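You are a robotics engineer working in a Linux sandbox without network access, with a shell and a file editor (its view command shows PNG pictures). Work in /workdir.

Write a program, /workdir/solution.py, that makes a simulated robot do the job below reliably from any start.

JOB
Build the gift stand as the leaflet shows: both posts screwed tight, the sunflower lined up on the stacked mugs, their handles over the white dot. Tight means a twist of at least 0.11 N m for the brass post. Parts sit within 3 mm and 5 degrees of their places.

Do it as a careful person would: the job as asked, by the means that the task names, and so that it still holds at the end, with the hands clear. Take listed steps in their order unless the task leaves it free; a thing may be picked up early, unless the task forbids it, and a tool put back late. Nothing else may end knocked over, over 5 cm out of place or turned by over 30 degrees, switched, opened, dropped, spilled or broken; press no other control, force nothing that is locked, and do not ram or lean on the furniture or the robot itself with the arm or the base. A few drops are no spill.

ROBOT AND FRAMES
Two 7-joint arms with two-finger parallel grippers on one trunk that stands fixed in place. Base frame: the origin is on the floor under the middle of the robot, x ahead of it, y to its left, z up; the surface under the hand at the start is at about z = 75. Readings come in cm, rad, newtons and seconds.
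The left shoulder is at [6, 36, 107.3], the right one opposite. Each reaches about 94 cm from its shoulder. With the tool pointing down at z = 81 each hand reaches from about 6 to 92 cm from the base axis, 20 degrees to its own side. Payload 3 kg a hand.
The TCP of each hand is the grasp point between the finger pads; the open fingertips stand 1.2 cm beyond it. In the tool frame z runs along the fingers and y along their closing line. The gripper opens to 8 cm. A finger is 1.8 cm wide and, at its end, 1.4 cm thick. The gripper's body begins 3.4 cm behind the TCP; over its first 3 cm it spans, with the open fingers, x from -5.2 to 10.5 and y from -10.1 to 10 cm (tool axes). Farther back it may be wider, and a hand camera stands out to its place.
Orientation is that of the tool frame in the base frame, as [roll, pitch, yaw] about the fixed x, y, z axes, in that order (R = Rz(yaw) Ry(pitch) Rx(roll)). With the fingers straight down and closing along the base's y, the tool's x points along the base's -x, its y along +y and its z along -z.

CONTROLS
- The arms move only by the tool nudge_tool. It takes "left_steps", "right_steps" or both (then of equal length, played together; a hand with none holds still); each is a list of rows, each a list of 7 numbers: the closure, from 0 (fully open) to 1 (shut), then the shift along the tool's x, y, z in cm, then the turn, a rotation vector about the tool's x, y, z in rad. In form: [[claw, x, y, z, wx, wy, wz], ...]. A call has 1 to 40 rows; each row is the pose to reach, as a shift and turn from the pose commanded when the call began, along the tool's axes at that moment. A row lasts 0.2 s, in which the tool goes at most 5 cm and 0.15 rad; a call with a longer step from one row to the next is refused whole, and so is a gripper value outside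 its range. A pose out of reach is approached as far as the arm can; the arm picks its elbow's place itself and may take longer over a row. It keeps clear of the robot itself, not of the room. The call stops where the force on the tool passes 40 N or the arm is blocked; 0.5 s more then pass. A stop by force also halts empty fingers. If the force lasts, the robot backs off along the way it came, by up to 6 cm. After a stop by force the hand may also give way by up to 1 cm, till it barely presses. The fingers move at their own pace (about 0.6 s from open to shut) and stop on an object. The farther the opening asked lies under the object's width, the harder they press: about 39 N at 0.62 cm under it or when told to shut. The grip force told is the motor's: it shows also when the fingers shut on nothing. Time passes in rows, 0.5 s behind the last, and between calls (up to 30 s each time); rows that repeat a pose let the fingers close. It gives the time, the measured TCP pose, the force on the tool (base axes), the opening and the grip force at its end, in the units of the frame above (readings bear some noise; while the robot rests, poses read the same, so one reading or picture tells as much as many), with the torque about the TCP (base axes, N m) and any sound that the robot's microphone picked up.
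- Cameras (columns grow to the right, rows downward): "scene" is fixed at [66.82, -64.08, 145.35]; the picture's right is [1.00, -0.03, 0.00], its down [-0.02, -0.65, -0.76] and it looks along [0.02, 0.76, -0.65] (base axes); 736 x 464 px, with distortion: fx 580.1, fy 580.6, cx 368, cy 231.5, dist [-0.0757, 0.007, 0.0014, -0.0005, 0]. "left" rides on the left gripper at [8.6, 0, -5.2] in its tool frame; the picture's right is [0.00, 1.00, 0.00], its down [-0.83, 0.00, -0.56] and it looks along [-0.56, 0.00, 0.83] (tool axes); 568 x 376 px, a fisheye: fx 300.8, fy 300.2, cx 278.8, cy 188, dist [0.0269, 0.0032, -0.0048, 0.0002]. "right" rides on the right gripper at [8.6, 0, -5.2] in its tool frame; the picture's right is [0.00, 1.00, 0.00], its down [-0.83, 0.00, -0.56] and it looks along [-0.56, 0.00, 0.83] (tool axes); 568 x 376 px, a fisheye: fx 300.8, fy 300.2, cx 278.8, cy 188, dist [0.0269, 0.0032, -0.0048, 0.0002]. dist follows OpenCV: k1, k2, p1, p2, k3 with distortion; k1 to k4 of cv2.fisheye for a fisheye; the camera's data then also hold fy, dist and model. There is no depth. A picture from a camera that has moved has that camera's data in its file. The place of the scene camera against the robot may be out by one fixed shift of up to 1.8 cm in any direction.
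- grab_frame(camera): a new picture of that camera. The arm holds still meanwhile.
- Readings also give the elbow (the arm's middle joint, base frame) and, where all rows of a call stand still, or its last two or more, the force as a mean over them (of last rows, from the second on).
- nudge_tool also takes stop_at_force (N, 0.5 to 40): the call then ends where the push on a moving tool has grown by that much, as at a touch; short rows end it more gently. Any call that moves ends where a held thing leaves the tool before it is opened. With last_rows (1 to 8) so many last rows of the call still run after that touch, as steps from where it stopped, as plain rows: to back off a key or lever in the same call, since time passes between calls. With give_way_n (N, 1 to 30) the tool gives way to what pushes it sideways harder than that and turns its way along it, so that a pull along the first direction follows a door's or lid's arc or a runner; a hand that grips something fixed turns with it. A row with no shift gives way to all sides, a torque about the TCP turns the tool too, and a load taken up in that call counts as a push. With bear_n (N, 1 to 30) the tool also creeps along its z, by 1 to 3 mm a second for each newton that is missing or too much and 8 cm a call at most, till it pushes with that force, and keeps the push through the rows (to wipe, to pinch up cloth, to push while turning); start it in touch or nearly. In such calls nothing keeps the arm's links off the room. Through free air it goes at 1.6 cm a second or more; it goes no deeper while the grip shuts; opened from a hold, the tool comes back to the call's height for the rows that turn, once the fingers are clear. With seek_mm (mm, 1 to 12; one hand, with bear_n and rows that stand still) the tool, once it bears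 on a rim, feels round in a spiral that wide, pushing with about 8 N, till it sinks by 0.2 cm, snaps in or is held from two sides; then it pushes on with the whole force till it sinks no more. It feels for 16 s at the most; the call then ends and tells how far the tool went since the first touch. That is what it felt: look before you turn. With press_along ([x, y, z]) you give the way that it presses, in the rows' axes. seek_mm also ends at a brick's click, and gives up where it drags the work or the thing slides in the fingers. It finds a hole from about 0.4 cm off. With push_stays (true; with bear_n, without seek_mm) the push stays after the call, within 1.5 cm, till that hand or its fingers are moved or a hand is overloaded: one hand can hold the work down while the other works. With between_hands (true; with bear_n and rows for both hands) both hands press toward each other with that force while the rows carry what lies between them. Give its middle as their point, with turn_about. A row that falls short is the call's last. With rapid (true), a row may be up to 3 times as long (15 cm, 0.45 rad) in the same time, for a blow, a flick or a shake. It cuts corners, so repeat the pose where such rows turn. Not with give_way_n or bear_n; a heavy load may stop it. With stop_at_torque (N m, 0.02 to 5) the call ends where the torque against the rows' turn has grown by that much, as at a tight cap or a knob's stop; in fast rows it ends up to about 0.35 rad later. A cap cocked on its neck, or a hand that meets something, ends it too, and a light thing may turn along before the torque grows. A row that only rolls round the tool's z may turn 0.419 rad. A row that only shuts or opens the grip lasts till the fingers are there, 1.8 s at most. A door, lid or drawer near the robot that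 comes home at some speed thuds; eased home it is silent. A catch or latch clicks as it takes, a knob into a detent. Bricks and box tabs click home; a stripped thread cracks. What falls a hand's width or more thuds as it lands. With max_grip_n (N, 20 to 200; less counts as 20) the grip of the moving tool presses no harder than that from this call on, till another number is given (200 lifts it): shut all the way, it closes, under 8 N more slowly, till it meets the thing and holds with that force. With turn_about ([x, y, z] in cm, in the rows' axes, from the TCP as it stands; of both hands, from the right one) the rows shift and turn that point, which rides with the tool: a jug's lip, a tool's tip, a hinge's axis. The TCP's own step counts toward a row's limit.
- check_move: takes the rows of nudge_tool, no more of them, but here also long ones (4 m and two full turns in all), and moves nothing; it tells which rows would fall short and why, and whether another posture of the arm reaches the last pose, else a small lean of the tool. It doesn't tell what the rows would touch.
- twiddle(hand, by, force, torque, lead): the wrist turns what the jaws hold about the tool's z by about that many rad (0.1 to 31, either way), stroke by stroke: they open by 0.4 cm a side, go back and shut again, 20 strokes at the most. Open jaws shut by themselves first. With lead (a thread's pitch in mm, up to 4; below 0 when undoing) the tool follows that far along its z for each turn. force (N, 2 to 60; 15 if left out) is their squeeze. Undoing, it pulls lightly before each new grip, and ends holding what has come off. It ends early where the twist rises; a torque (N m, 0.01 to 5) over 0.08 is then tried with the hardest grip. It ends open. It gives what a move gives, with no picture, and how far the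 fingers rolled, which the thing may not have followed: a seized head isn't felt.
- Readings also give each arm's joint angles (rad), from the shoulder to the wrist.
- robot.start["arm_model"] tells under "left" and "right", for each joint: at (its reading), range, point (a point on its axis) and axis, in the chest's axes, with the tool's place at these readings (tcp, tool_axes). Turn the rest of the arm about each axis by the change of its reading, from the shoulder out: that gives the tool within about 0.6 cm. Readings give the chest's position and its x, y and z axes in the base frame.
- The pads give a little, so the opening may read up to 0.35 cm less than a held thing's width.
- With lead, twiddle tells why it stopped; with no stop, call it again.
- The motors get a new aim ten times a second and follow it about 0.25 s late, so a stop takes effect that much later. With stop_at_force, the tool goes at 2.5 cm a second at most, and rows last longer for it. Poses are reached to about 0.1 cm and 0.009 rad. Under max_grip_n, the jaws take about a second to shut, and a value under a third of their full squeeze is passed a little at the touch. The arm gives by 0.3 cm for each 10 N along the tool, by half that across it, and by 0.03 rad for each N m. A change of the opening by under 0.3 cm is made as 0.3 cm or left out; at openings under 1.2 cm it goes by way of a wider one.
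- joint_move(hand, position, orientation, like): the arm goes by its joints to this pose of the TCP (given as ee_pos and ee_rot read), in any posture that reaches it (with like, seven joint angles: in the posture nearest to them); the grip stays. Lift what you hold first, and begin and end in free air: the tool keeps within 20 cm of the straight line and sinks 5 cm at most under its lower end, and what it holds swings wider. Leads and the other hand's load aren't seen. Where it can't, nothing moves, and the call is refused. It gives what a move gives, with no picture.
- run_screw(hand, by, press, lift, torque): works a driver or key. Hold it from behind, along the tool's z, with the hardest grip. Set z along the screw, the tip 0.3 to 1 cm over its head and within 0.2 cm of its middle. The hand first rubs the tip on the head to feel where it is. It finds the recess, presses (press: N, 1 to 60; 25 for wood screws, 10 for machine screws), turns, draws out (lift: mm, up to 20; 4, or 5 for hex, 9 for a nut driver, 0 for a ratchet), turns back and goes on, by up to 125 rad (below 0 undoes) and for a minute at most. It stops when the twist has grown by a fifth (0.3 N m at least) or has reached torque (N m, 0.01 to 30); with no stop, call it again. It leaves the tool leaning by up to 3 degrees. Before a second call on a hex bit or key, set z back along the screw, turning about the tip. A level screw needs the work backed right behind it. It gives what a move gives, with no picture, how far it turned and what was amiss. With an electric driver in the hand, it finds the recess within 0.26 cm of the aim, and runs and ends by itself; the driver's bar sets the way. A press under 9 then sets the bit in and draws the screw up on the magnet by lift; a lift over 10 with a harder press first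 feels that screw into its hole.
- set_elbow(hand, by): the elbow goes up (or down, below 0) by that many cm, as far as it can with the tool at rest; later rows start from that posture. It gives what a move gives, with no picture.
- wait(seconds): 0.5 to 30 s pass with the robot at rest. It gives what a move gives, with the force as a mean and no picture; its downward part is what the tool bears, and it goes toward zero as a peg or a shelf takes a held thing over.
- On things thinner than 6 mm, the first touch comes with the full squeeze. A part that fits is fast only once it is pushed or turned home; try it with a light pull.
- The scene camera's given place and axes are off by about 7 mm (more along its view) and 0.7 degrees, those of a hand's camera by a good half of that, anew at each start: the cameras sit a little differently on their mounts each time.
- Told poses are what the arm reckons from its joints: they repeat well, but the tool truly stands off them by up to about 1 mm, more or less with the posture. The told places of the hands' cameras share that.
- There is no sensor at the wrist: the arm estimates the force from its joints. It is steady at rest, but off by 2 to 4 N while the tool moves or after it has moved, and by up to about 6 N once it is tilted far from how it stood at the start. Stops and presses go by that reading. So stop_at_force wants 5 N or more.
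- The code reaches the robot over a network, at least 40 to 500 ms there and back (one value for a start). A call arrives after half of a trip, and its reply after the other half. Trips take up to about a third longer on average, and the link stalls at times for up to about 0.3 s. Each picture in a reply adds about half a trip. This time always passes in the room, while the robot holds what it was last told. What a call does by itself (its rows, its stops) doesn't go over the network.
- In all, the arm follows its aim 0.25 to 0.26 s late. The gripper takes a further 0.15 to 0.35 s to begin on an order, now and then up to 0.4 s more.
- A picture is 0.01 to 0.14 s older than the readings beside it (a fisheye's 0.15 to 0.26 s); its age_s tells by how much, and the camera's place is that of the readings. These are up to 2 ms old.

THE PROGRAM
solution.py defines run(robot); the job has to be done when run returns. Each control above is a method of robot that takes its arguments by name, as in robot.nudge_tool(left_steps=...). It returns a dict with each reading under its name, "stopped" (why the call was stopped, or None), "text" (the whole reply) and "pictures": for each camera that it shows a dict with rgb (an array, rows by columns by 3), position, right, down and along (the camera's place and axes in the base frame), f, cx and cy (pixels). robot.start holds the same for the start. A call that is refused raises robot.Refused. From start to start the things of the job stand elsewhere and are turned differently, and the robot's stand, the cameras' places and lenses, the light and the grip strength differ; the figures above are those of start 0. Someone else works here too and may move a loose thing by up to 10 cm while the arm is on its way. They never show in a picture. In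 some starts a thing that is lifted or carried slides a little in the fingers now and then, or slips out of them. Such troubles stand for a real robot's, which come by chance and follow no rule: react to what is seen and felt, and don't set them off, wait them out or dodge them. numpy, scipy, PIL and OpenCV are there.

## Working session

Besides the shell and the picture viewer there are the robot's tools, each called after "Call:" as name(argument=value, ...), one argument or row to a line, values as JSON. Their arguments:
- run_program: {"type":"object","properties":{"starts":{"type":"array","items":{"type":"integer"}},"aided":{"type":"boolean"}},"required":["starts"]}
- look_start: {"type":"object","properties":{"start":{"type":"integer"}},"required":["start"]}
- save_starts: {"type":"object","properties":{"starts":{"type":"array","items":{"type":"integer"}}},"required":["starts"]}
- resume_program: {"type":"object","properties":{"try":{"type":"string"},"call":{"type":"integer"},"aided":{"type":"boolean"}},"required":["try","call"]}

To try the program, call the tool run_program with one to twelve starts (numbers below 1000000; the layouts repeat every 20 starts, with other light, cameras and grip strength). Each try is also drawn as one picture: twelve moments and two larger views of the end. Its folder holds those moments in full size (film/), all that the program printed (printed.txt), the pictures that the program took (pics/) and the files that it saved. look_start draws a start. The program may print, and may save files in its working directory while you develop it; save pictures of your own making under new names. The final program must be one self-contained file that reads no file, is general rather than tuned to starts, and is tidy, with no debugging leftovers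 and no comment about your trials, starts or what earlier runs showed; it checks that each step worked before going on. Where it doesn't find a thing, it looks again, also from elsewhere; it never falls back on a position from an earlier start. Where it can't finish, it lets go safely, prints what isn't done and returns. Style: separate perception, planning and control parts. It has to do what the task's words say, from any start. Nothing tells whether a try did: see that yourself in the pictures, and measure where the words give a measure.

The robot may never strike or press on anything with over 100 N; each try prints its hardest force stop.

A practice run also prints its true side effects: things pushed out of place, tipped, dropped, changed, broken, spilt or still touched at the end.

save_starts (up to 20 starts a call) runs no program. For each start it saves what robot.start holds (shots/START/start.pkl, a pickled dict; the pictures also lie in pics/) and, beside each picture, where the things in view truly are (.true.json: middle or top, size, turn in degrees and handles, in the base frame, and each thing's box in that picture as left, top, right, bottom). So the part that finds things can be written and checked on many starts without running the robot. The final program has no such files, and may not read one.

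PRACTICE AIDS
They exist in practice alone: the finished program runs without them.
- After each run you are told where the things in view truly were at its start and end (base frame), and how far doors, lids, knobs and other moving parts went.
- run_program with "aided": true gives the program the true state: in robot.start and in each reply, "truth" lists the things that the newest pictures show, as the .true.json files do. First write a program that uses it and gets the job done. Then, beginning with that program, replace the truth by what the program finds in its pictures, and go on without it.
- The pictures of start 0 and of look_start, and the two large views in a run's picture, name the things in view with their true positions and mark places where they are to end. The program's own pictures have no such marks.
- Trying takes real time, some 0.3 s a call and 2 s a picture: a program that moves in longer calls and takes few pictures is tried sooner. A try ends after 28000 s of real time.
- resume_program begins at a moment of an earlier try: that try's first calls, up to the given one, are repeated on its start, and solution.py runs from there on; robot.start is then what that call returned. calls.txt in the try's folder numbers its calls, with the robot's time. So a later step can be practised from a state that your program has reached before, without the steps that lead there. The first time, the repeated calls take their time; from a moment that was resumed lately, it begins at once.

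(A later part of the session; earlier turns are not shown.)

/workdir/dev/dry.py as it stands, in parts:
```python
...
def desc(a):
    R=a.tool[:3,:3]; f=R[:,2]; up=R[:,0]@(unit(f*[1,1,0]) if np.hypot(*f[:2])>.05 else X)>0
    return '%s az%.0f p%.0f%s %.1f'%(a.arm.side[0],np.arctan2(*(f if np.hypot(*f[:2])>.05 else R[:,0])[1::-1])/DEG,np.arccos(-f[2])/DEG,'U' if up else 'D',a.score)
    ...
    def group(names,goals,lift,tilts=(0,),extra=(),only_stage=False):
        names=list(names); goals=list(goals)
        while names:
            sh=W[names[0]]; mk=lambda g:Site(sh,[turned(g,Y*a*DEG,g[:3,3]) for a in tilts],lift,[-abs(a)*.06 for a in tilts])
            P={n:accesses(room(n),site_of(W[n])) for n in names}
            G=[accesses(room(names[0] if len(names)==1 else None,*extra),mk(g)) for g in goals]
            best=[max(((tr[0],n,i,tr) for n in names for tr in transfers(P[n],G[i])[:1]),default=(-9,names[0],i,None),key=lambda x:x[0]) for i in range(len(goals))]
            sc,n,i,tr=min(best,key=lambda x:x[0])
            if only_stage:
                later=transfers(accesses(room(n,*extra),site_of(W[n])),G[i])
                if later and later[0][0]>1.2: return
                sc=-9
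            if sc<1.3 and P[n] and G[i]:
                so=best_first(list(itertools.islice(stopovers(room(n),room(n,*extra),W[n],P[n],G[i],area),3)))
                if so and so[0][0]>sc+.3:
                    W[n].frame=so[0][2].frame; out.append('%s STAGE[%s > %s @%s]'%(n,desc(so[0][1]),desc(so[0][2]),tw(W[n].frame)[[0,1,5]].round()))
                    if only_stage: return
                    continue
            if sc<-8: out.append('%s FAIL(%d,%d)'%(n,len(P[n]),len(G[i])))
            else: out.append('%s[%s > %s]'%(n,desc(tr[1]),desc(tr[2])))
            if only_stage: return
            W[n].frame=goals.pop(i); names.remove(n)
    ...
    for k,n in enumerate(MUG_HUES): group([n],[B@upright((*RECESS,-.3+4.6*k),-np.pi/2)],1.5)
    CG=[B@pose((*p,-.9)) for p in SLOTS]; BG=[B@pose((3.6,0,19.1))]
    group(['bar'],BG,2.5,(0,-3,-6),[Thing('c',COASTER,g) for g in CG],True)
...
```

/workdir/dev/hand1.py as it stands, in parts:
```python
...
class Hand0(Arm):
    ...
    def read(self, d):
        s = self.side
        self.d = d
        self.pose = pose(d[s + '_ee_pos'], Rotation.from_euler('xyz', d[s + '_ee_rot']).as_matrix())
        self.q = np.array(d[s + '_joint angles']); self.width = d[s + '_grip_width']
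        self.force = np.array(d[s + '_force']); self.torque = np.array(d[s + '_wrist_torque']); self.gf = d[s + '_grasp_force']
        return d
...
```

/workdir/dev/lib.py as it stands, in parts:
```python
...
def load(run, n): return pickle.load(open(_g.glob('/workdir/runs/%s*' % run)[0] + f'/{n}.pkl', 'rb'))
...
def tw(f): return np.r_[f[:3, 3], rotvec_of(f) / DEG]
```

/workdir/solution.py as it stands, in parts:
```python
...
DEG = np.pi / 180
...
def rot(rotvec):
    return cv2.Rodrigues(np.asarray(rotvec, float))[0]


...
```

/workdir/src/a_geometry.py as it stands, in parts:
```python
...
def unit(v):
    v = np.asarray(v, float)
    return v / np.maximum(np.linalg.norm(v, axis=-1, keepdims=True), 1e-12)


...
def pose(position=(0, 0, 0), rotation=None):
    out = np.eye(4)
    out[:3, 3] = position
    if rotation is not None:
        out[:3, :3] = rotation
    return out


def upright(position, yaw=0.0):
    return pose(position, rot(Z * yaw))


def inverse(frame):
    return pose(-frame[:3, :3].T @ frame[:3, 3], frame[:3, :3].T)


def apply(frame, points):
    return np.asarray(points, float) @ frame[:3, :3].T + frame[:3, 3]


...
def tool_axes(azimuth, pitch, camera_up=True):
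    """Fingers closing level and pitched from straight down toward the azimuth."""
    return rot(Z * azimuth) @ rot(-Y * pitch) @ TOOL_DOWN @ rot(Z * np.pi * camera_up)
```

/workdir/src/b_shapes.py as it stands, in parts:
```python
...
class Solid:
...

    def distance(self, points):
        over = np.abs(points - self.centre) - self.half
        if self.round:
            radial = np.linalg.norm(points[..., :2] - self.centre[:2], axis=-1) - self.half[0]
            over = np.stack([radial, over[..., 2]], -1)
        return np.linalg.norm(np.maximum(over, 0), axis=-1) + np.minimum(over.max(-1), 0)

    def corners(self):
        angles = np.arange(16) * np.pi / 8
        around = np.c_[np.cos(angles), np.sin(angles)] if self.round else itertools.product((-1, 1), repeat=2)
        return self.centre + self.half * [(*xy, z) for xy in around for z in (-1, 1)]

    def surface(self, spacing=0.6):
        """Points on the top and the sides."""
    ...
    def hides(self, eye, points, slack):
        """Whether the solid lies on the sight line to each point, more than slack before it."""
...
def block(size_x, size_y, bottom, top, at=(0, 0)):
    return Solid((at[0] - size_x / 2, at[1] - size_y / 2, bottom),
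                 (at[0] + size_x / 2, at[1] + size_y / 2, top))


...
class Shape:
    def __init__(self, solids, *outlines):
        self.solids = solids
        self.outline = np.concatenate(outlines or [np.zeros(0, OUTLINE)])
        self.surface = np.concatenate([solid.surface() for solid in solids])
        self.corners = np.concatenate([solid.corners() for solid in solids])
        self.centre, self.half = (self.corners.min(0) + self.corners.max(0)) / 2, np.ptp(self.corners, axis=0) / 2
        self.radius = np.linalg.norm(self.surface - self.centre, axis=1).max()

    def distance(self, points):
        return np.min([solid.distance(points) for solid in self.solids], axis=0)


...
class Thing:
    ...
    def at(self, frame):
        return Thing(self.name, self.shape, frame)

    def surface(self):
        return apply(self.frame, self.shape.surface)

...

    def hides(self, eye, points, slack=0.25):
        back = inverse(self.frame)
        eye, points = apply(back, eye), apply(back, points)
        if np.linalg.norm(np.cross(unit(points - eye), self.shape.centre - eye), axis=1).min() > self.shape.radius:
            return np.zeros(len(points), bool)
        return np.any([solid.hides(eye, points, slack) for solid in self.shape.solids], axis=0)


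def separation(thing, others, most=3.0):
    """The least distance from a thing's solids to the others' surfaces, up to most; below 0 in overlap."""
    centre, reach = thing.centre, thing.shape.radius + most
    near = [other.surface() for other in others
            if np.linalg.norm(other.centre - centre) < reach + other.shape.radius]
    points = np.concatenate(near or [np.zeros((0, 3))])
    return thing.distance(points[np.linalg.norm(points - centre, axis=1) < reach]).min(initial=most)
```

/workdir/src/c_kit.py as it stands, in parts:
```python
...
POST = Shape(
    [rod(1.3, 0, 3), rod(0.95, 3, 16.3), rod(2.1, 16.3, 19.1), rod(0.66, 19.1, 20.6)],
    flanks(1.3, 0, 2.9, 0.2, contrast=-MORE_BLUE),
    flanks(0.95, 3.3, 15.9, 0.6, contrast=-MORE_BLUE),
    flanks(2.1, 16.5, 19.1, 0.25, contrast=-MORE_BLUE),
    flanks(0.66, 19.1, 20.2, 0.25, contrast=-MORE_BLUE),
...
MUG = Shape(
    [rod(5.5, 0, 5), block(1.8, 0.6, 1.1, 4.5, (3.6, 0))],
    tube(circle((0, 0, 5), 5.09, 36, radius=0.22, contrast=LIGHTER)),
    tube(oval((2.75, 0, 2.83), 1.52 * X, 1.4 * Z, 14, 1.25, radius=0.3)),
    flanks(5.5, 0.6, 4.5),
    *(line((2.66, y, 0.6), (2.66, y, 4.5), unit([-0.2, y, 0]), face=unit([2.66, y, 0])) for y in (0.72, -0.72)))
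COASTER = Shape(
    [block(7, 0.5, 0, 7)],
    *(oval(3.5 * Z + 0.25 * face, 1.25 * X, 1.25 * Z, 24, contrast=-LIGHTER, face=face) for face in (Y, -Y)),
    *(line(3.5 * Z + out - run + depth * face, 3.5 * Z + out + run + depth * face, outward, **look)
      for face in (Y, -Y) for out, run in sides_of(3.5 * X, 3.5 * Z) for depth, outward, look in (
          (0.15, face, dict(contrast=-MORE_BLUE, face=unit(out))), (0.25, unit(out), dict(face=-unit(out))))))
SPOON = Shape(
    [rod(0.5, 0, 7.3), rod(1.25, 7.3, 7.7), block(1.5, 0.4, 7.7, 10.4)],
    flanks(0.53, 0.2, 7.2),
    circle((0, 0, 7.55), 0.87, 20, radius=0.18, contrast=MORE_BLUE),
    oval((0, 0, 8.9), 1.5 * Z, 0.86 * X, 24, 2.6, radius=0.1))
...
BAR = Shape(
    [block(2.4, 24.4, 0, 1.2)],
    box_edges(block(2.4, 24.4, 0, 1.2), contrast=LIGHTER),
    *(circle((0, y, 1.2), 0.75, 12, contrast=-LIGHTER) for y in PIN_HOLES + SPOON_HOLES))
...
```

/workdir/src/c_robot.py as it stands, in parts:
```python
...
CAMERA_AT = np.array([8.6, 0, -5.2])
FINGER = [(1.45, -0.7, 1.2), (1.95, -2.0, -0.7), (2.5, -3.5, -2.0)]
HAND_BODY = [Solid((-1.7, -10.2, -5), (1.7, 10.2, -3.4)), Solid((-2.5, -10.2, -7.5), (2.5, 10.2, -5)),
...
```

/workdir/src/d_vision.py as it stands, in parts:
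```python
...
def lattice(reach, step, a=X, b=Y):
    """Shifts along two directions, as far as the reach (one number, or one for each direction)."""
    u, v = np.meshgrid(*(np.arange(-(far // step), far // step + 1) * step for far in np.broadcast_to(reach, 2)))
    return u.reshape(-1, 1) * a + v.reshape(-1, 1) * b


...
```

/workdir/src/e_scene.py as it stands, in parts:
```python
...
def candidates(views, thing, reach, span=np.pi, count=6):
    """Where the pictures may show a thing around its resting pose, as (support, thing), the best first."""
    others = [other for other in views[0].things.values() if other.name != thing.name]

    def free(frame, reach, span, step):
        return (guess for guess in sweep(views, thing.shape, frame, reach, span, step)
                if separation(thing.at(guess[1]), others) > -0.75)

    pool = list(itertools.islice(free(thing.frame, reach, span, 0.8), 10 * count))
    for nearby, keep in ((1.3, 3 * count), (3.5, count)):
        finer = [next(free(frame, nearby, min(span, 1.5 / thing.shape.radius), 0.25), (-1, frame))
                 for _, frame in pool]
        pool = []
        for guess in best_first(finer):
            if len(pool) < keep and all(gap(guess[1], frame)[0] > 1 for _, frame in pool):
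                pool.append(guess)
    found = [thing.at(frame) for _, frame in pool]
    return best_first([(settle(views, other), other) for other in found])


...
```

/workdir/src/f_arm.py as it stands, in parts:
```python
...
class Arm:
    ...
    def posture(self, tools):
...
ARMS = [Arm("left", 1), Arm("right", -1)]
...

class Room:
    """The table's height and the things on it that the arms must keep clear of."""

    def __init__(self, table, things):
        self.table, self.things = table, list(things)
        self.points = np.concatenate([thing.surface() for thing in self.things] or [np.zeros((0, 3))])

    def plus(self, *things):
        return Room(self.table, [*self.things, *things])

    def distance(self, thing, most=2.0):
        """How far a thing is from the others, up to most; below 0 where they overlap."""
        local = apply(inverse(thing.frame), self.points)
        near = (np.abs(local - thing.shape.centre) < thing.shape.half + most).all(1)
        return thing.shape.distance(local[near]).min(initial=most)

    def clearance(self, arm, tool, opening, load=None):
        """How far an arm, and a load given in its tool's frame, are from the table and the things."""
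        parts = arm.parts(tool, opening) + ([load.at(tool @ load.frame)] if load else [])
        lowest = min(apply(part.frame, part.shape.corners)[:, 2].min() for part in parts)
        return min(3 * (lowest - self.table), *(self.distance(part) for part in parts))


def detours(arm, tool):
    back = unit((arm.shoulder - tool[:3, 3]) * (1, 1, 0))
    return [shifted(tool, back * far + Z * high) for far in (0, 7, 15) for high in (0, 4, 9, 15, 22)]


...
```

```bash
cd /workdir; python3 - <<'E'
s=open('/workdir/src/c_robot.py').read()
s=s.replace("FINGER = [(1.45, -0.7, 1.2), (1.95, -2.0, -0.7), (2.5, -3.5, -2.0)]","FINGER = [(1.45, -0.4, 1.2), (1.8, -0.9, -0.4), (2.15, -1.6, -0.9), (2.55, -3.5, -1.6)]")
open('/workdir/src/c_robot.py','w').write(s)
s=open('/workdir/src/c_kit.py').read()
s=s.replace("block(1.5, 0.4, 7.7, 10.4)]","block(1.7, 0.3, 7.7, 9.6), block(1.1, 0.2, 9.6, 10.4)]")
open('/workdir/src/c_kit.py','w').write(s)
s=open('/workdir/src/b_shapes.py').read()
a=s.index('    def distance(self, points):\n        over = np.abs'); b=s.index('    def corners(self)')
s=s[:a]+s[b:]
s=s.replace('''    def distance(self, points):
        return np.min([solid.distance(points) for solid in self.solids], axis=0)
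''','''    def distance(self, points):
        """How far each point lies outside the solids."""
        centres, halves, rounds = self.table
        x, y, z = np.abs(points.T.astype(np.float32)[:, None] - centres)
        x, y, z = np.where(rounds, np.hypot(x, y), x) - halves[0], np.where(rounds, -99, y) - halves[1], z - halves[2]
        outside = np.sqrt(np.maximum(x, 0) ** 2 + np.maximum(y, 0) ** 2 + np.maximum(z, 0) ** 2)
        return (outside + np.minimum(np.maximum(np.maximum(x, y), z), 0)).min(0)
''').replace('''        self.radius = np''','''        self.table = [np.float32([getattr(solid, name) for solid in solids]).T[..., None]
                      for name in ("centre", "half", "round")]
        self.radius = np''')
a=s.index('\n\ndef separation(')
s=s[:a]
a=s.index('    def distance(self, points):\n        return self.shape.distance'); b=s.index('    def hides(self, eye, points, slack=0.25)')
s=s[:a]+s[b:]
s+='''

def surface_of(things):
    return np.concatenate([thing.surface() for thing in things] or [np.zeros((0, 3))])


def separation(thing, points, most=2.0):
    """How far a thing is from the nearest of some points, up to most; below 0 if one lies inside it."""
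    local = apply(inverse(thing.frame), points) - thing.shape.centre
    near = np.max(np.abs(local) - thing.shape.half, axis=1, initial=-1) < most
    return float(thing.shape.distance(local[near] + thing.shape.centre).min(initial=most))
'''
s=s.replace('''    local = apply(inverse(thing.frame), points) - thing.shape.centre
    near = np.max(np.abs(local) - thing.shape.half, axis=1, initial=-1) < most
    return float(thing.shape.distance(local[near] + thing.shape.centre).min(initial=most))
''','''    corners = apply(thing.frame, thing.shape.corners)
    for axis in (2, 0, 1):
        values = points[:, axis]
        points = points[(values > corners[:, axis].min() - most) & (values < corners[:, axis].max() + most)]
    if not len(points):
        return most
    return min(most, float(thing.shape.distance(apply(inverse(thing.frame), points)).min()))
''')
open('/workdir/src/b_shapes.py','w').write(s)
s=open('/workdir/src/e_scene.py').read()
s=s.replace("others = [other for other in views[0].things.values() if other.name != thing.name]","others = surface_of(other for other in views[0].things.values() if other.name != thing.name)").replace("separation(thing.at(guess[1]), others) > -0.75","separation(thing.at(guess[1]), others, 0) > -0.75")
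open('/workdir/src/e_scene.py','w').write(s)
s=open('/workdir/src/f_arm.py').read()
a=s.index('class Room:'); b=s.index('def detours(')
s=s[:a]+'''class Room:
    """The table's height and the things on it that the arms must keep clear of."""

    def __init__(self, table, things):
        self.table, self.points = table, surface_of(things)

    def clearance(self, arm, tool, opening, load=None):
        """How far an arm, and a load given in its tool's frame, are from the table and the things."""
        parts = arm.parts(tool, opening) + ([load.at(tool @ load.frame)] if load else [])
        lowest = min(apply(part.frame, part.shape.corners)[:, 2].min() for part in parts)
        return min(4 * (lowest - self.table), *(separation(part, self.points) for part in parts))


'''+s[b:]
open('/workdir/src/f_arm.py','w').write(s)
E
cat > src/g_plan.py <<'E'


# ======================================================================================
# Planning: grasps, and transfers of a part from one place to another
# ======================================================================================

PAD_MIDDLE = 0.25
STAND_OFF = 5.0
LEAST_CLEARANCE, AMPLE_CLEARANCE, CLEARANCE_WORTH = 0.1, 0.7, 1.5


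@dataclass(eq=False)
class Grasp:
    """The tool's pose in a part's frame, the part's width there, and the openings before and after."""
    tool: np.ndarray
    width: float
    opening: float
    release: float
    merit: float


def grasp(point, azimuth, pitch, camera_up, widths, merit):
    axes = tool_axes(azimuth * DEG, pitch * DEG, camera_up)
    return Grasp(pose(point - PAD_MIDDLE * axes[:, 2], axes), *widths, merit)


def bar_grasp(y, pitch, camera_up, tip_height, opening):
    height = tip_height + (1.2 - PAD_MIDDLE) * np.cos(pitch * DEG) + 0.9 * np.sin(pitch * DEG)
    merit = 0.2 * (opening - 4) - 0.02 * abs(y) - (0.004 if camera_up else 0.01) * pitch
    return grasp((0, y, height), -90, pitch, camera_up, (2.4, opening, opening), merit)


def turns_about_z(count):
    return np.array([upright((0, 0, 0), 2 * np.pi * index / count) for index in range(count)])


@dataclass
class Handling:
    """How a kind of part is held, which of its poses look alike, and how far it is lifted off its place."""
    grasps: list
    symmetries: np.ndarray
    lift: float


HANDLING = {
    POST: Handling([grasp((0, 0, 17.7), 0, pitch, True, (2.1, 4.5, 3.4), -0.01 * abs(pitch - 35))
                    for pitch in (25, 35, 45, 55)], turns_about_z(24), 5.0),
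    MUG: Handling([grasp((0, 0, 3.9), azimuth + flip, pitch, up, (5.5, 8.0, 7.0), -0.01 * abs(pitch - 15 - 20 * up))
                   for azimuth in range(-60, 61, 10) for flip in (0, 180)
                   for up, pitches in ((True, (0, 15, 30, 42, 52)), (False, (10, 20, 30))) for pitch in pitches],
                  turns_about_z(1), 2.0),
    COASTER: Handling([grasp((x, 0, 6.2), 0, pitch, True, (0.5, 1.5, 1.0), -0.01 * abs(pitch - 35) - 0.05 * abs(x))
                       for x in (0, -1.4, -2.7) for pitch in (15, 25, 35, 45, 55)], turns_about_z(2), 2.5),
    BAR: Handling([bar_grasp(y, pitch, up, *fingers) for y in np.arange(-11, 11.1, 0.5)
                   for up, pitches in ((True, (0, 15, 30, 40)), (False, (0, 10, 20))) for pitch in pitches
                   for fingers in ((0.2, 4.0), (0.3, 2.9))], turns_about_z(2), 2.5),
    SPOON: Handling([grasp((0, 0, 9.3), 0, pitch, True, (0.4, 1.6, 0.9), -0.01 * abs(pitch - 40))
                     for pitch in (30, 40, 50)], turns_about_z(2), 5.0)}


@dataclass
class Access:
    """A way for an arm to get at a part in a pose: the grasp, and the shift from it to the stand-off."""
    arm: Arm
    grasp: Grasp
    frame: np.ndarray
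    retreat: np.ndarray
    score: float

    @property
    def tool(self):
        return self.frame @ self.grasp.tool


def ease_at(arm, frames, grasps, lift):
    """For each grasp and frame: the arm's ease at the grasp and with the part lifted."""
    tools = frames[None] @ np.array([one.tool for one in grasps])[:, None]
    return np.minimum(arm.posture(tools).ease, arm.posture(pose(lift * Z) @ tools).ease)


class Site:
    """Where a part is to be taken from or put, with the ways to get at it there by each (arm, grasp).

    The part may also be put tilted about its own y axis, by any of the given tilts.
    """

    def __init__(self, room, part, taking, lift=None, tilts=(0.0,)):
        handling = HANDLING[part.shape]
        self.room, self.part, self.taking, self.lift = room, part, taking, lift or handling.lift
        self.frames = np.concatenate([part.frame @ pose(rotation=rot(Y * tilt)) @ handling.symmetries
                                      for tilt in tilts])
        merits = np.repeat(-3 * np.abs(tilts), len(handling.symmetries))
        self.scores, self.found = {}, {}
        for arm in ARMS:
            for one, ease in zip(handling.grasps, ease_at(arm, self.frames, handling.grasps, self.lift)):
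                if ease.max() > 0:
                    self.scores[arm, one] = np.where(ease > 0, np.sqrt(np.abs(ease)) + merits + one.merit, -9)

    def hope(self, key):
        """The best score that an access by this arm and grasp can have, as far as is known."""
        if key in self.found:
            return self.found[key].score if self.found[key] else -9
        return self.scores[key].max() + CLEARANCE_WORTH if key in self.scores else -9

    def access(self, key):
        if key not in self.found:
            best, scores = None, self.scores[key]
            for index in np.argsort(-scores):
                if scores[index] > -9 and (best is None or best.score < scores[index] + CLEARANCE_WORTH - 0.1):
                    new = self.examine(*key, self.frames[index], scores[index])
                    best = new if new and (best is None or new.score > best.score) else best
            self.found[key] = best
        return self.found[key]

    def examine(self, arm, one, frame, score):
        tool, opening = frame @ one.tool, one.opening if self.taking else one.release
        own = self.part.at(frame).surface()

        def clearance(shifts, opening, least, leaving):
            for there in (shifted(tool, shift) for shift in shifts):
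                if least > LEAST_CLEARANCE:
                    least = min(least, self.room.clearance(arm, there, opening))
                    if leaving:
                        apart = separation(arm.parts(there, opening)[0], own, AMPLE_CLEARANCE)
                        least = least if apart > (opening - one.width) / 2 - 0.05 else min(least, apart)
            return least

        least = clearance([0 * Z], opening, AMPLE_CLEARANCE, True)
        least = clearance(np.outer((0.3, 1), self.lift * Z), one.width, least, False)
        best, retreat = LEAST_CLEARANCE, None
        for way in (-tool[:3, 2], Z, unit(-tool[:3, 2] * (1, 1, 0) + 0.2 * Z)):
            if best < least - 0.03 and arm.posture(shifted(tool, STAND_OFF * way)).ease > 0:
                have = clearance(np.outer((0.8, 2.2, STAND_OFF), way), opening, least, True)
                best, retreat = (have, STAND_OFF * way) if have > best + 0.02 else (best, retreat)
        if retreat is not None:
            return Access(arm, one, frame, retreat, score + CLEARANCE_WORTH * best / AMPLE_CLEARANCE)

    def leading(self, count):
        """Some of the best accesses."""
        keys = sorted(self.scores, key=lambda key: -self.hope(key))
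        return list(itertools.islice(filter(None, map(self.access, keys)), count))


@dataclass
class Transfer:
    pick: Access
    put: Access
    score: float


def transfers(source, target):
    """Yields the ways to carry a part between two sites with one grasp, the best first."""
    def hope(key):
        ends = source.hope(key), target.hope(key)
        return 0.7 * min(ends) + 0.15 * sum(ends) if min(ends) > -9 else -9

    hopes = {key: hope(key) for key in target.scores if hope(key) > -9}
    while hopes:
        key = max(hopes, key=hopes.get)
        expected = hopes.pop(key)
        if target.access(key) and source.access(key):
            if hope(key) > expected - 0.05:
                yield Transfer(source.access(key), target.access(key), hope(key))
            else:
                hopes[key] = hope(key)


def depth_in(area, points):
    return min(cv2.pointPolygonTest(area, (float(x), float(y)), True) for x, y, _ in points)


def stopovers(source, target, area):
    """Yields transfers to a free spot within an area of the table, from which the part can go on to the target."""
    part, symmetries = source.part, HANDLING[source.part.shape].symmetries
    places = [place for place in np.r_[area.mean(0), target.room.table] + lattice(0.7 * np.ptp(area, axis=0), 2.5)
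              if depth_in(area, [place]) > 3 and np.linalg.norm(target.room.points - place, axis=1).min() > 3.5]
    spots = np.array([pose(place) @ turn for place in places for turn in turns_about_z(24)[:24 // len(symmetries)]])
    frames, hopes = (spots[:, None] @ symmetries).reshape(-1, 4, 4), []
    for site in (source, target):
        hope = np.full(len(spots), -9.0)
        for end in site.leading(30):
            ease = ease_at(end.arm, frames, [end.grasp], 2).reshape(len(spots), -1).max(1)
            hope = np.maximum(hope, np.where(ease > 0, np.minimum(end.score, 1.5 + ease + end.grasp.merit), -9))
        hopes.append(hope)
    for index in np.argsort(-np.min(hopes, 0) - 0.1 * np.sum(hopes, 0))[:np.sum(np.min(hopes, 0) > -9)]:
        spot = part.at(spots[index])
        if depth_in(area, apply(spot.frame, part.shape.corners)) > -3 and separation(spot, target.room.points, 3) > 2.5:
            onward = next(transfers(Site(target.room, spot, True), target), None)
            there = onward and next(transfers(source, Site(source.room, spot, False, 2.0)), None)
            if there:
                yield Transfer(there.pick, there.put, min(there.score, onward.score))
E
python3 - <<'E'
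s=open('/workdir/dev/dry.py').read()
a=s.index("            sh=W[names[0]]"); b=s.index("            if only_stage: return\n            W[n].frame=goals")
s=s[:a]+'''            sh=W[names[0]]
            P={n:Site(room(n),W[n],True) for n in names}
            G=[Site(room(names[0] if len(names)==1 else None,*extra),sh.at(g),False,lift,np.array(tilts)*DEG) for g in goals]
            best=[max(((tr.score,n,i,tr) for n in names for tr in itertools.islice(transfers(P[n],G[i]),1)),default=(-9,names[0],i,None),key=lambda x:x[0]) for i in range(len(goals))]
            sc,n,i,tr=min(best,key=lambda x:x[0])
            if only_stage:
                later=next(transfers(Site(room(n,*extra),W[n],True),G[i]),None)
                if later and later.score>1.2: return
                sc=-9
            if sc<1.3 and sh.shape in (MUG,BAR):
                so=max(itertools.islice(stopovers(P[n],G[i],area),4),default=None,key=lambda t:t.score)
                if so and so.score>sc+.3:
                    W[n].frame=so.put.frame; out.append('%s STAGE[%s > %s @%s]'%(n,desc(so.pick),desc(so.put),tw(W[n].frame)[[0,1,5]].round()))
                    if only_stage: return
                    continue
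            if sc<-8: out.append('%s FAIL(%d,%d)'%(n,len(P[n].leading(5)),len(G[i].leading(5))))
            else: out.append('%s[%s > %s]'%(n,desc(tr.pick),desc(tr.put)))
'''+s[b:]
s=s.replace("(*p,-.9)","(*p,-1.2)")
open('/workdir/dev/dry.py','w').write(s)
E
timeout 550 ./py dev/dry.py 0 1 > /tmp/o0 2>&1 & timeout 550 ./py dev/dry.py 7 10 > /tmp/o1 2>&1; wait; cat /tmp/o0 /tmp/o1
```

```text
0 6 post 1[r az75 p45U 2.4 > r az15 p45U 2.1]; post 2[r az-30 p35U 2.5 > r az0 p35U 2.5]; green[l az-61 p30D 2.3 > l az40 p30D 1.9]; teal[l az40 p20D 2.3 > l az30 p20D 1.8]; blue STAGE[l az35 p30U 2.4 > l az-65 p30U 2.4 @[ 86.  25. -75.]]; blue[l az55 p42U 2.4 > l az40 p42U 2.0]; orange[l az-103 p20D 2.4 > l az-80 p20D 2.4]; c1 FAIL(5,0); c2 FAIL(5,0); c3[r az0 p55U 1.0 > r az0 p55U 2.0]; c4 FAIL(5,0); bar[l az-90 p40U 2.1 > l az-83 p40U 1.7]; s1[r az180 p30U 1.8 > r az0 p30U 2.4]; s2 FAIL(5,0); s3[l az0 p40U 1.8 > l az0 p40U 2.2]; s4 FAIL(5,0)
1 23 post 1[l az-30 p35U 2.2 > l az15 p35U 2.5]; post 2[r az-15 p35U 2.5 > r az30 p35U 2.5]; green[l az-63 p42U 2.0 > l az-40 p42U 2.1]; teal[l az-90 p42U 2.4 > l az40 p42U 2.0]; blue STAGE[l az-50 p42U 2.4 > l az-100 p42U 2.4 @[79. 29. 60.]]; blue[l az50 p10D 2.4 > l az-100 p10D 2.3]; orange[l az81 p30U 2.4 > l az-100 p30U 2.2]; bar FAIL(0,5); c1 FAIL(5,0); c2 FAIL(5,0); c3[l az0 p55U 1.0 > l az0 p55U 1.7]; c4 FAIL(5,0); bar FAIL(0,5); s1[r az180 p30U 1.8 > r az0 p30U 2.1]; s2 FAIL(5,0); s4[l az0 p30U 1.8 > l az0 p30U 2.4]; s3 FAIL(5,0)
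7 7 post 1[l az0 p35U 2.5 > l az45 p35U 2.5]; post 2[r az-15 p45U 2.4 > r az15 p45U 2.1]; green[l az-91 p0D 2.1 > l az90 p0D 2.1]; teal[l az-72 p42U 2.4 > l az-40 p42U 2.1]; blue STAGE[l az7 p30U 2.3 > l az-75 p30U 2.4 @[84. 32. 75.]]; blue[l az65 p10D 2.4 > l az-100 p10D 2.4]; orange[l az-171 p10D 2.4 > l az-100 p10D 2.4]; c1 FAIL(5,0); c2 FAIL(5,0); c3[l az0 p55U 1.0 > l az0 p55U 1.7]; c4 FAIL(5,0); bar[l az-91 p15U 2.1 > l az-69 p16U 1.8]; s4[l az0 p30U 1.7 > l az0 p30U 2.2]; s1 FAIL(5,0); s3[l az0 p30U 1.6 > l az0 p30U 2.3]; s2 FAIL(5,0)
10 9 post 1[r az75 p45U 2.4 > r az15 p45U 2.1]; post 2[r az-30 p35U 2.5 > r az0 p35U 2.5]; green[l az75 p42U 2.4 > l az40 p42U 2.0]; teal[l az-66 p42U 2.3 > l az40 p42U 2.0]; blue[l az22 p42U 2.3 > l az40 p42U 2.0]; orange[l az51 p10D 2.4 > l az-30 p10D 2.1]; bar STAGE[r az-171 p15U 1.2 > r az30 p15U 2.4 @[ 69.  17. 120.]]; c1 FAIL(5,0); c2 FAIL(5,0); c3[r az0 p55U 1.0 > r az0 p55U 2.0]; c4 FAIL(5,0); bar[l az30 p40U 2.1 > l az-83 p40U 1.7]; s1[r az180 p30U 1.8 > r az0 p30U 2.4]; s2 FAIL(5,0); s3[l az0 p40U 1.8 > l az0 p40U 2.2]; s4 FAIL(5,0)
```

```bash
cd /workdir && ls -la src dev && wc -l src/*.py && cat src/a_geometry.py src/b_shapes.py
```

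```text
dev:
total 92
drwxr-xr-x 2 agent agent  4096 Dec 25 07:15 .
drwxr-xr-x 9 agent agent  4096 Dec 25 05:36 ..
-rw-r--r-- 1 agent agent  2550 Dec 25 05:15 base.py
-rw-r--r-- 1 agent agent 19606 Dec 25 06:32 cal.pkl
-rw-r--r-- 1 agent agent  1901 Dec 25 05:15 cam.py
-rw-r--r-- 1 agent agent  2354 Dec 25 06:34 data.py
-rw-r--r-- 1 agent agent  3364 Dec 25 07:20 dry.py
-rw-r--r-- 1 agent agent  1090 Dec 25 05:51 e1.py
-rw-r--r-- 1 agent agent  1397 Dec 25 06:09 e2.py
-rw-r--r-- 1 agent agent  3631 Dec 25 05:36 hand0.py
-rw-r--r-- 1 agent agent  2754 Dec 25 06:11 hand1.py
-rw-r--r-- 1 agent agent  1437 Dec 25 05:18 kin.py
-rw-r--r-- 1 agent agent   682 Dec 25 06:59 lay.py
-rw-r--r-- 1 agent agent  2778 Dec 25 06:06 lib.py
-rw-r--r-- 1 agent agent   645 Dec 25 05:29 mont.py
-rw-r--r-- 1 agent agent  2674 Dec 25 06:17 pfit.py
-rw-r--r-- 1 agent agent  2027 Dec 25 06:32 shp.py
-rw-r--r-- 1 agent agent  1929 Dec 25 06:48 surv.py
-rw-r--r-- 1 agent agent  1179 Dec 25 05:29 vw.py

src:
total 68
drwxr-xr-x 2 agent agent  4096 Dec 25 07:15 .
drwxr-xr-x 9 agent agent  4096 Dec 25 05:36 ..
-rw-r--r-- 1 agent agent  2630 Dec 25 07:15 a_geometry.py
-rw-r--r-- 1 agent agent  8305 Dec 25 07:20 b_shapes.py
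-rw-r--r-- 1 agent agent  3379 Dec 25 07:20 c_kit.py
-rw-r--r-- 1 agent agent  1405 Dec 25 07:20 c_robot.py
-rw-r--r-- 1 agent agent 11514 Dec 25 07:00 d_vision.py
-rw-r--r-- 1 agent agent  3137 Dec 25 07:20 e_scene.py
-rw-r--r-- 1 agent agent  6096 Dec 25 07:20 f_arm.py
-rw-r--r-- 1 agent agent  9055 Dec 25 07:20 g_plan.py
  101 src/a_geometry.py
  194 src/b_shapes.py
   69 src/c_kit.py
   27 src/c_robot.py
  238 src/d_vision.py
   66 src/e_scene.py
  130 src/f_arm.py
  191 src/g_plan.py
 1016 total
"""Builds the gift stand: posts, stacked mugs, coasters, bar and spoons, in the leaflet's order.

Lengths are in cm and angles in rad. A pose is a 4 x 4 matrix in the robot's base frame.
"""
import itertools
from dataclasses import dataclass, field
from functools import lru_cache

import cv2
import numpy as np
from scipy.spatial.transform import Rotation

# ======================================================================================
# Geometry
# ======================================================================================

X, Y, Z = np.eye(3)
DEG = np.pi / 180
TOOL_DOWN = np.diag([-1.0, 1.0, -1.0])


def unit(v):
    v = np.asarray(v, float)
    return v / np.maximum(np.linalg.norm(v, axis=-1, keepdims=True), 1e-12)


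def dot(a, b):
    return np.sum(a * b, axis=-1)


def wrap(angle, period=2 * np.pi):
    return (angle + period / 2) % period - period / 2


def rot(rotvec):
    return cv2.Rodrigues(np.asarray(rotvec, float))[0]


def rotvec_of(matrix):
    return Rotation.from_matrix(matrix[:3, :3]).as_rotvec()


def pose(position=(0, 0, 0), rotation=None):
    out = np.eye(4)
    out[:3, 3] = position
    if rotation is not None:
        out[:3, :3] = rotation
    return out


def upright(position, yaw=0.0):
    return pose(position, rot(Z * yaw))


def inverse(frame):
    return pose(-frame[:3, :3].T @ frame[:3, 3], frame[:3, :3].T)


def apply(frame, points):
    return np.asarray(points, float) @ frame[:3, :3].T + frame[:3, 3]


def shifted(frame, shift):
    return pose(frame[:3, 3] + shift, frame[:3, :3])


def turned(frame, rotvec, centre):
    turn = rot(rotvec)
    return pose(centre + turn @ (frame[:3, 3] - centre), turn @ frame[:3, :3])


def yaw_of(frame):
    return np.arctan2(frame[1, 0] - frame[0, 1], frame[0, 0] + frame[1, 1])


def tilt_of(frame):
    return np.arccos(np.clip(frame[2, 2], -1, 1))


def gap(a, b):
    """Distance and angle between two poses."""
    return np.linalg.norm(a[:3, 3] - b[:3, 3]), np.linalg.norm(rotvec_of(inverse(a) @ b))


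def swing(start, end):
    """The shortest rotation, as a rotation vector, that takes one direction to another."""
    axis = np.cross(start, end)
    return unit(axis) * np.arctan2(np.linalg.norm(axis), np.dot(start, end))


def best_first(scored):
    return sorted(scored, key=lambda entry: -entry[0])


def heading(azimuth):
    return np.array([np.cos(azimuth), np.sin(azimuth), 0.0])


def tool_axes(azimuth, pitch, camera_up=True):
    """Fingers closing level and pitched from straight down toward the azimuth."""
    return rot(Z * azimuth) @ rot(-Y * pitch) @ TOOL_DOWN @ rot(Z * np.pi * camera_up)


# ======================================================================================
# Shapes: solids for clearance and sight lines, outlines for finding things in pictures
# ======================================================================================

@dataclass
class Solid:
    """A box between two corners, or the cylinder along z that fits into that box."""
    low: tuple
    high: tuple
    round: bool = False

    def __post_init__(self):
        self.centre = (np.array(self.high) + self.low) / 2
        self.half = np.abs(np.array(self.high) - self.low) / 2

    def corners(self):
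        angles = np.arange(16) * np.pi / 8
        around = np.c_[np.cos(angles), np.sin(angles)] if self.round else itertools.product((-1, 1), repeat=2)
        return self.centre + self.half * [(*xy, z) for xy in around for z in (-1, 1)]

    def surface(self, spacing=0.6):
        """Points on the top and the sides."""
        ticks = [np.linspace(-h, h, int(2 * h / spacing) + 2) for h in self.half]
        points = np.stack(np.meshgrid(*ticks, indexing="ij"), -1).reshape(-1, 3)
        extent = np.abs(points[:, :2] / self.half[:2]).max(1)
        if self.round:
            points[:, :2] = unit(points[:, :2]) * (extent * self.half[0])[:, None]
        return points[(extent > 0.999) | (points[:, 2] > 0.999 * self.half[2])] + self.centre

    def hides(self, eye, points, slack):
        """Whether the solid lies on the sight line to each point, more than slack before it."""
        start, rays = eye - self.centre, points - eye
        rays = np.where(np.abs(rays) < 1e-9, 1e-9, rays)
        ends = np.sort([(-self.half - start) / rays, (self.half - start) / rays], axis=0)
        enter, leave = ends[0].max(1), ends[1].min(1)
        if self.round:
            square = (rays[:, :2] ** 2).sum(1)
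            middle = -rays[:, :2] @ start[:2] / square
            chord = middle ** 2 - (start[:2] @ start[:2] - self.half[0] ** 2) / square
            reach = np.sign(chord) * np.sqrt(np.abs(chord))
            enter, leave = np.maximum(enter, middle - reach), np.minimum(leave, middle + reach)
        length = np.linalg.norm(rays, axis=1)
        return (enter < leave) & (enter * length > 1.5) & (enter * length < length - slack)


def block(size_x, size_y, bottom, top, at=(0, 0)):
    return Solid((at[0] - size_x / 2, at[1] - size_y / 2, bottom),
                 (at[0] + size_x / 2, at[1] + size_y / 2, top))


def rod(diameter, bottom, top, at=(0, 0)):
    box = block(diameter, diameter, bottom, top, at)
    return Solid(box.low, box.high, round=True)


# An outline is a table with a row for each point of a contour. The contour runs along the tangent,
# at the radius from the centre, on the side that outward names (on the other one if flip is -1).
# The colour grows by about contrast from outside to inside; zero stands for any change.
# A row with a face shows only from the side to which that face points.
OUTLINE = np.dtype([("centre", float, 3), ("tangent", float, 3), ("outward", float, 3),
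                    ("contrast", float, 3), ("face", float, 3), ("radius", float), ("flip", float)])
ANY, LIGHTER, MORE_BLUE = np.zeros(3), unit([1, 1, 1]), np.array([0.0, 0.0, 1.0])


def contour(centre, tangent, outward, contrast=ANY, face=0, radius=0.0):
    rows = np.zeros(len(centre), OUTLINE)
    for name, value in zip(OUTLINE.names, (centre, unit(tangent), outward, contrast, face, radius, 1)):
        rows[name] = value
    return rows


def along(start, end, spacing):
    start, end = np.array(start, float), np.array(end, float)
    length = np.linalg.norm(end - start)
    steps = np.linspace(0.15, length - 0.15, max(2, round(length / spacing)))
    return start + steps[:, None] * unit(end - start)


def line(start, end, outward, spacing=0.4, **look):
    return contour(along(start, end, spacing), np.subtract(end, start), outward, **look)


def sides_of(a, b):
    return (a, b), (-a, b), (b, a), (-b, a)


def rectangle(centre, a, b, spacing=0.4, **look):
    """The edges of the rectangle that reaches by the vectors a and b from its centre."""
    return np.concatenate([line(centre + out - run, centre + out + run, unit(out), spacing, **look)
                           for out, run in sides_of(a, b)])


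def box_edges(box, spacing=0.8, **look):
    """The edges of a box's top, and those of its bottom where they show."""
    top, bottom = box.centre + box.half * Z, box.centre - box.half * Z
    a, b = box.half * X, box.half * Y
    return np.concatenate([rectangle(top, a, b, spacing, **look), *(
        line(bottom + out - run, bottom + out + run, unit(out) - Z, 2 * spacing, face=unit(out))
        for out, run in sides_of(a, b))])


def oval(centre, a, b, count, span=np.pi, **look):
    """An ellipse with the half axes a and b, or its arc within span of a."""
    angles = ((np.arange(count) + 0.5) / count * 2 - 1)[:, None] * span
    spokes = np.cos(angles) * a + np.sin(angles) * b
    return contour(centre + spokes, np.cos(angles) * b - np.sin(angles) * a, unit(spokes), **look)


def circle(centre, diameter, count, **look):
    return oval(centre, X * diameter / 2, Y * diameter / 2, count, **look)


def tube(rows):
    """The two sides of a round rod that runs along a contour."""
    rows = np.repeat(rows, 2)
    rows["flip"][::2], rows["outward"] = -1, 0
    return rows


def moved(rows, frame):
    rows = rows.copy()
    rows["centre"] = apply(frame, rows["centre"])
    for name in ("tangent", "outward", "face"):
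        rows[name] = rows[name] @ frame[:3, :3].T
    return rows


def flanks(diameter, bottom, top, spacing=0.4, **look):
    return tube(line(bottom * Z, top * Z, 0, spacing, radius=diameter / 2, **look))


class Shape:
    def __init__(self, solids, *outlines):
        self.solids = solids
        self.outline = np.concatenate(outlines or [np.zeros(0, OUTLINE)])
        self.surface = np.concatenate([solid.surface() for solid in solids])
        self.corners = np.concatenate([solid.corners() for solid in solids])
        self.centre, self.half = (self.corners.min(0) + self.corners.max(0)) / 2, np.ptp(self.corners, axis=0) / 2
        self.table = [np.float32([getattr(solid, name) for solid in solids]).T[..., None]
                      for name in ("centre", "half", "round")]
        self.radius = np.linalg.norm(self.surface - self.centre, axis=1).max()

    def distance(self, points):
        """How far each point lies outside the solids."""
        centres, halves, rounds = self.table
        x, y, z = np.abs(points.T.astype(np.float32)[:, None] - centres)
        x, y, z = np.where(rounds, np.hypot(x, y), x) - halves[0], np.where(rounds, -99, y) - halves[1], z - halves[2]
        outside = np.sqrt(np.maximum(x, 0) ** 2 + np.maximum(y, 0) ** 2 + np.maximum(z, 0) ** 2)
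        return (outside + np.minimum(np.maximum(np.maximum(x, y), z), 0)).min(0)


@dataclass(eq=False)
class Thing:
    name: str
    shape: Shape
    frame: np.ndarray

    @property
    def position(self):
        return self.frame[:3, 3]

    @property
    def centre(self):
        return apply(self.frame, self.shape.centre)

    def at(self, frame):
        return Thing(self.name, self.shape, frame)

    def surface(self):
        return apply(self.frame, self.shape.surface)

    def hides(self, eye, points, slack=0.25):
        back = inverse(self.frame)
        eye, points = apply(back, eye), apply(back, points)
        if np.linalg.norm(np.cross(unit(points - eye), self.shape.centre - eye), axis=1).min() > self.shape.radius:
            return np.zeros(len(points), bool)
        return np.any([solid.hides(eye, points, slack) for solid in self.shape.solids], axis=0)


def surface_of(things):
    return np.concatenate([thing.surface() for thing in things] or [np.zeros((0, 3))])


def separation(thing, points, most=2.0):
    """How far a thing is from the nearest of some points, up to most; below 0 if one lies inside it."""
    corners = apply(thing.frame, thing.shape.corners)
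    for axis in (2, 0, 1):
        values = points[:, axis]
        points = points[(values > corners[:, axis].min() - most) & (values < corners[:, axis].max() + most)]
    if not len(points):
        return most
    return min(most, float(thing.shape.distance(apply(inverse(thing.frame), points)).min()))
```

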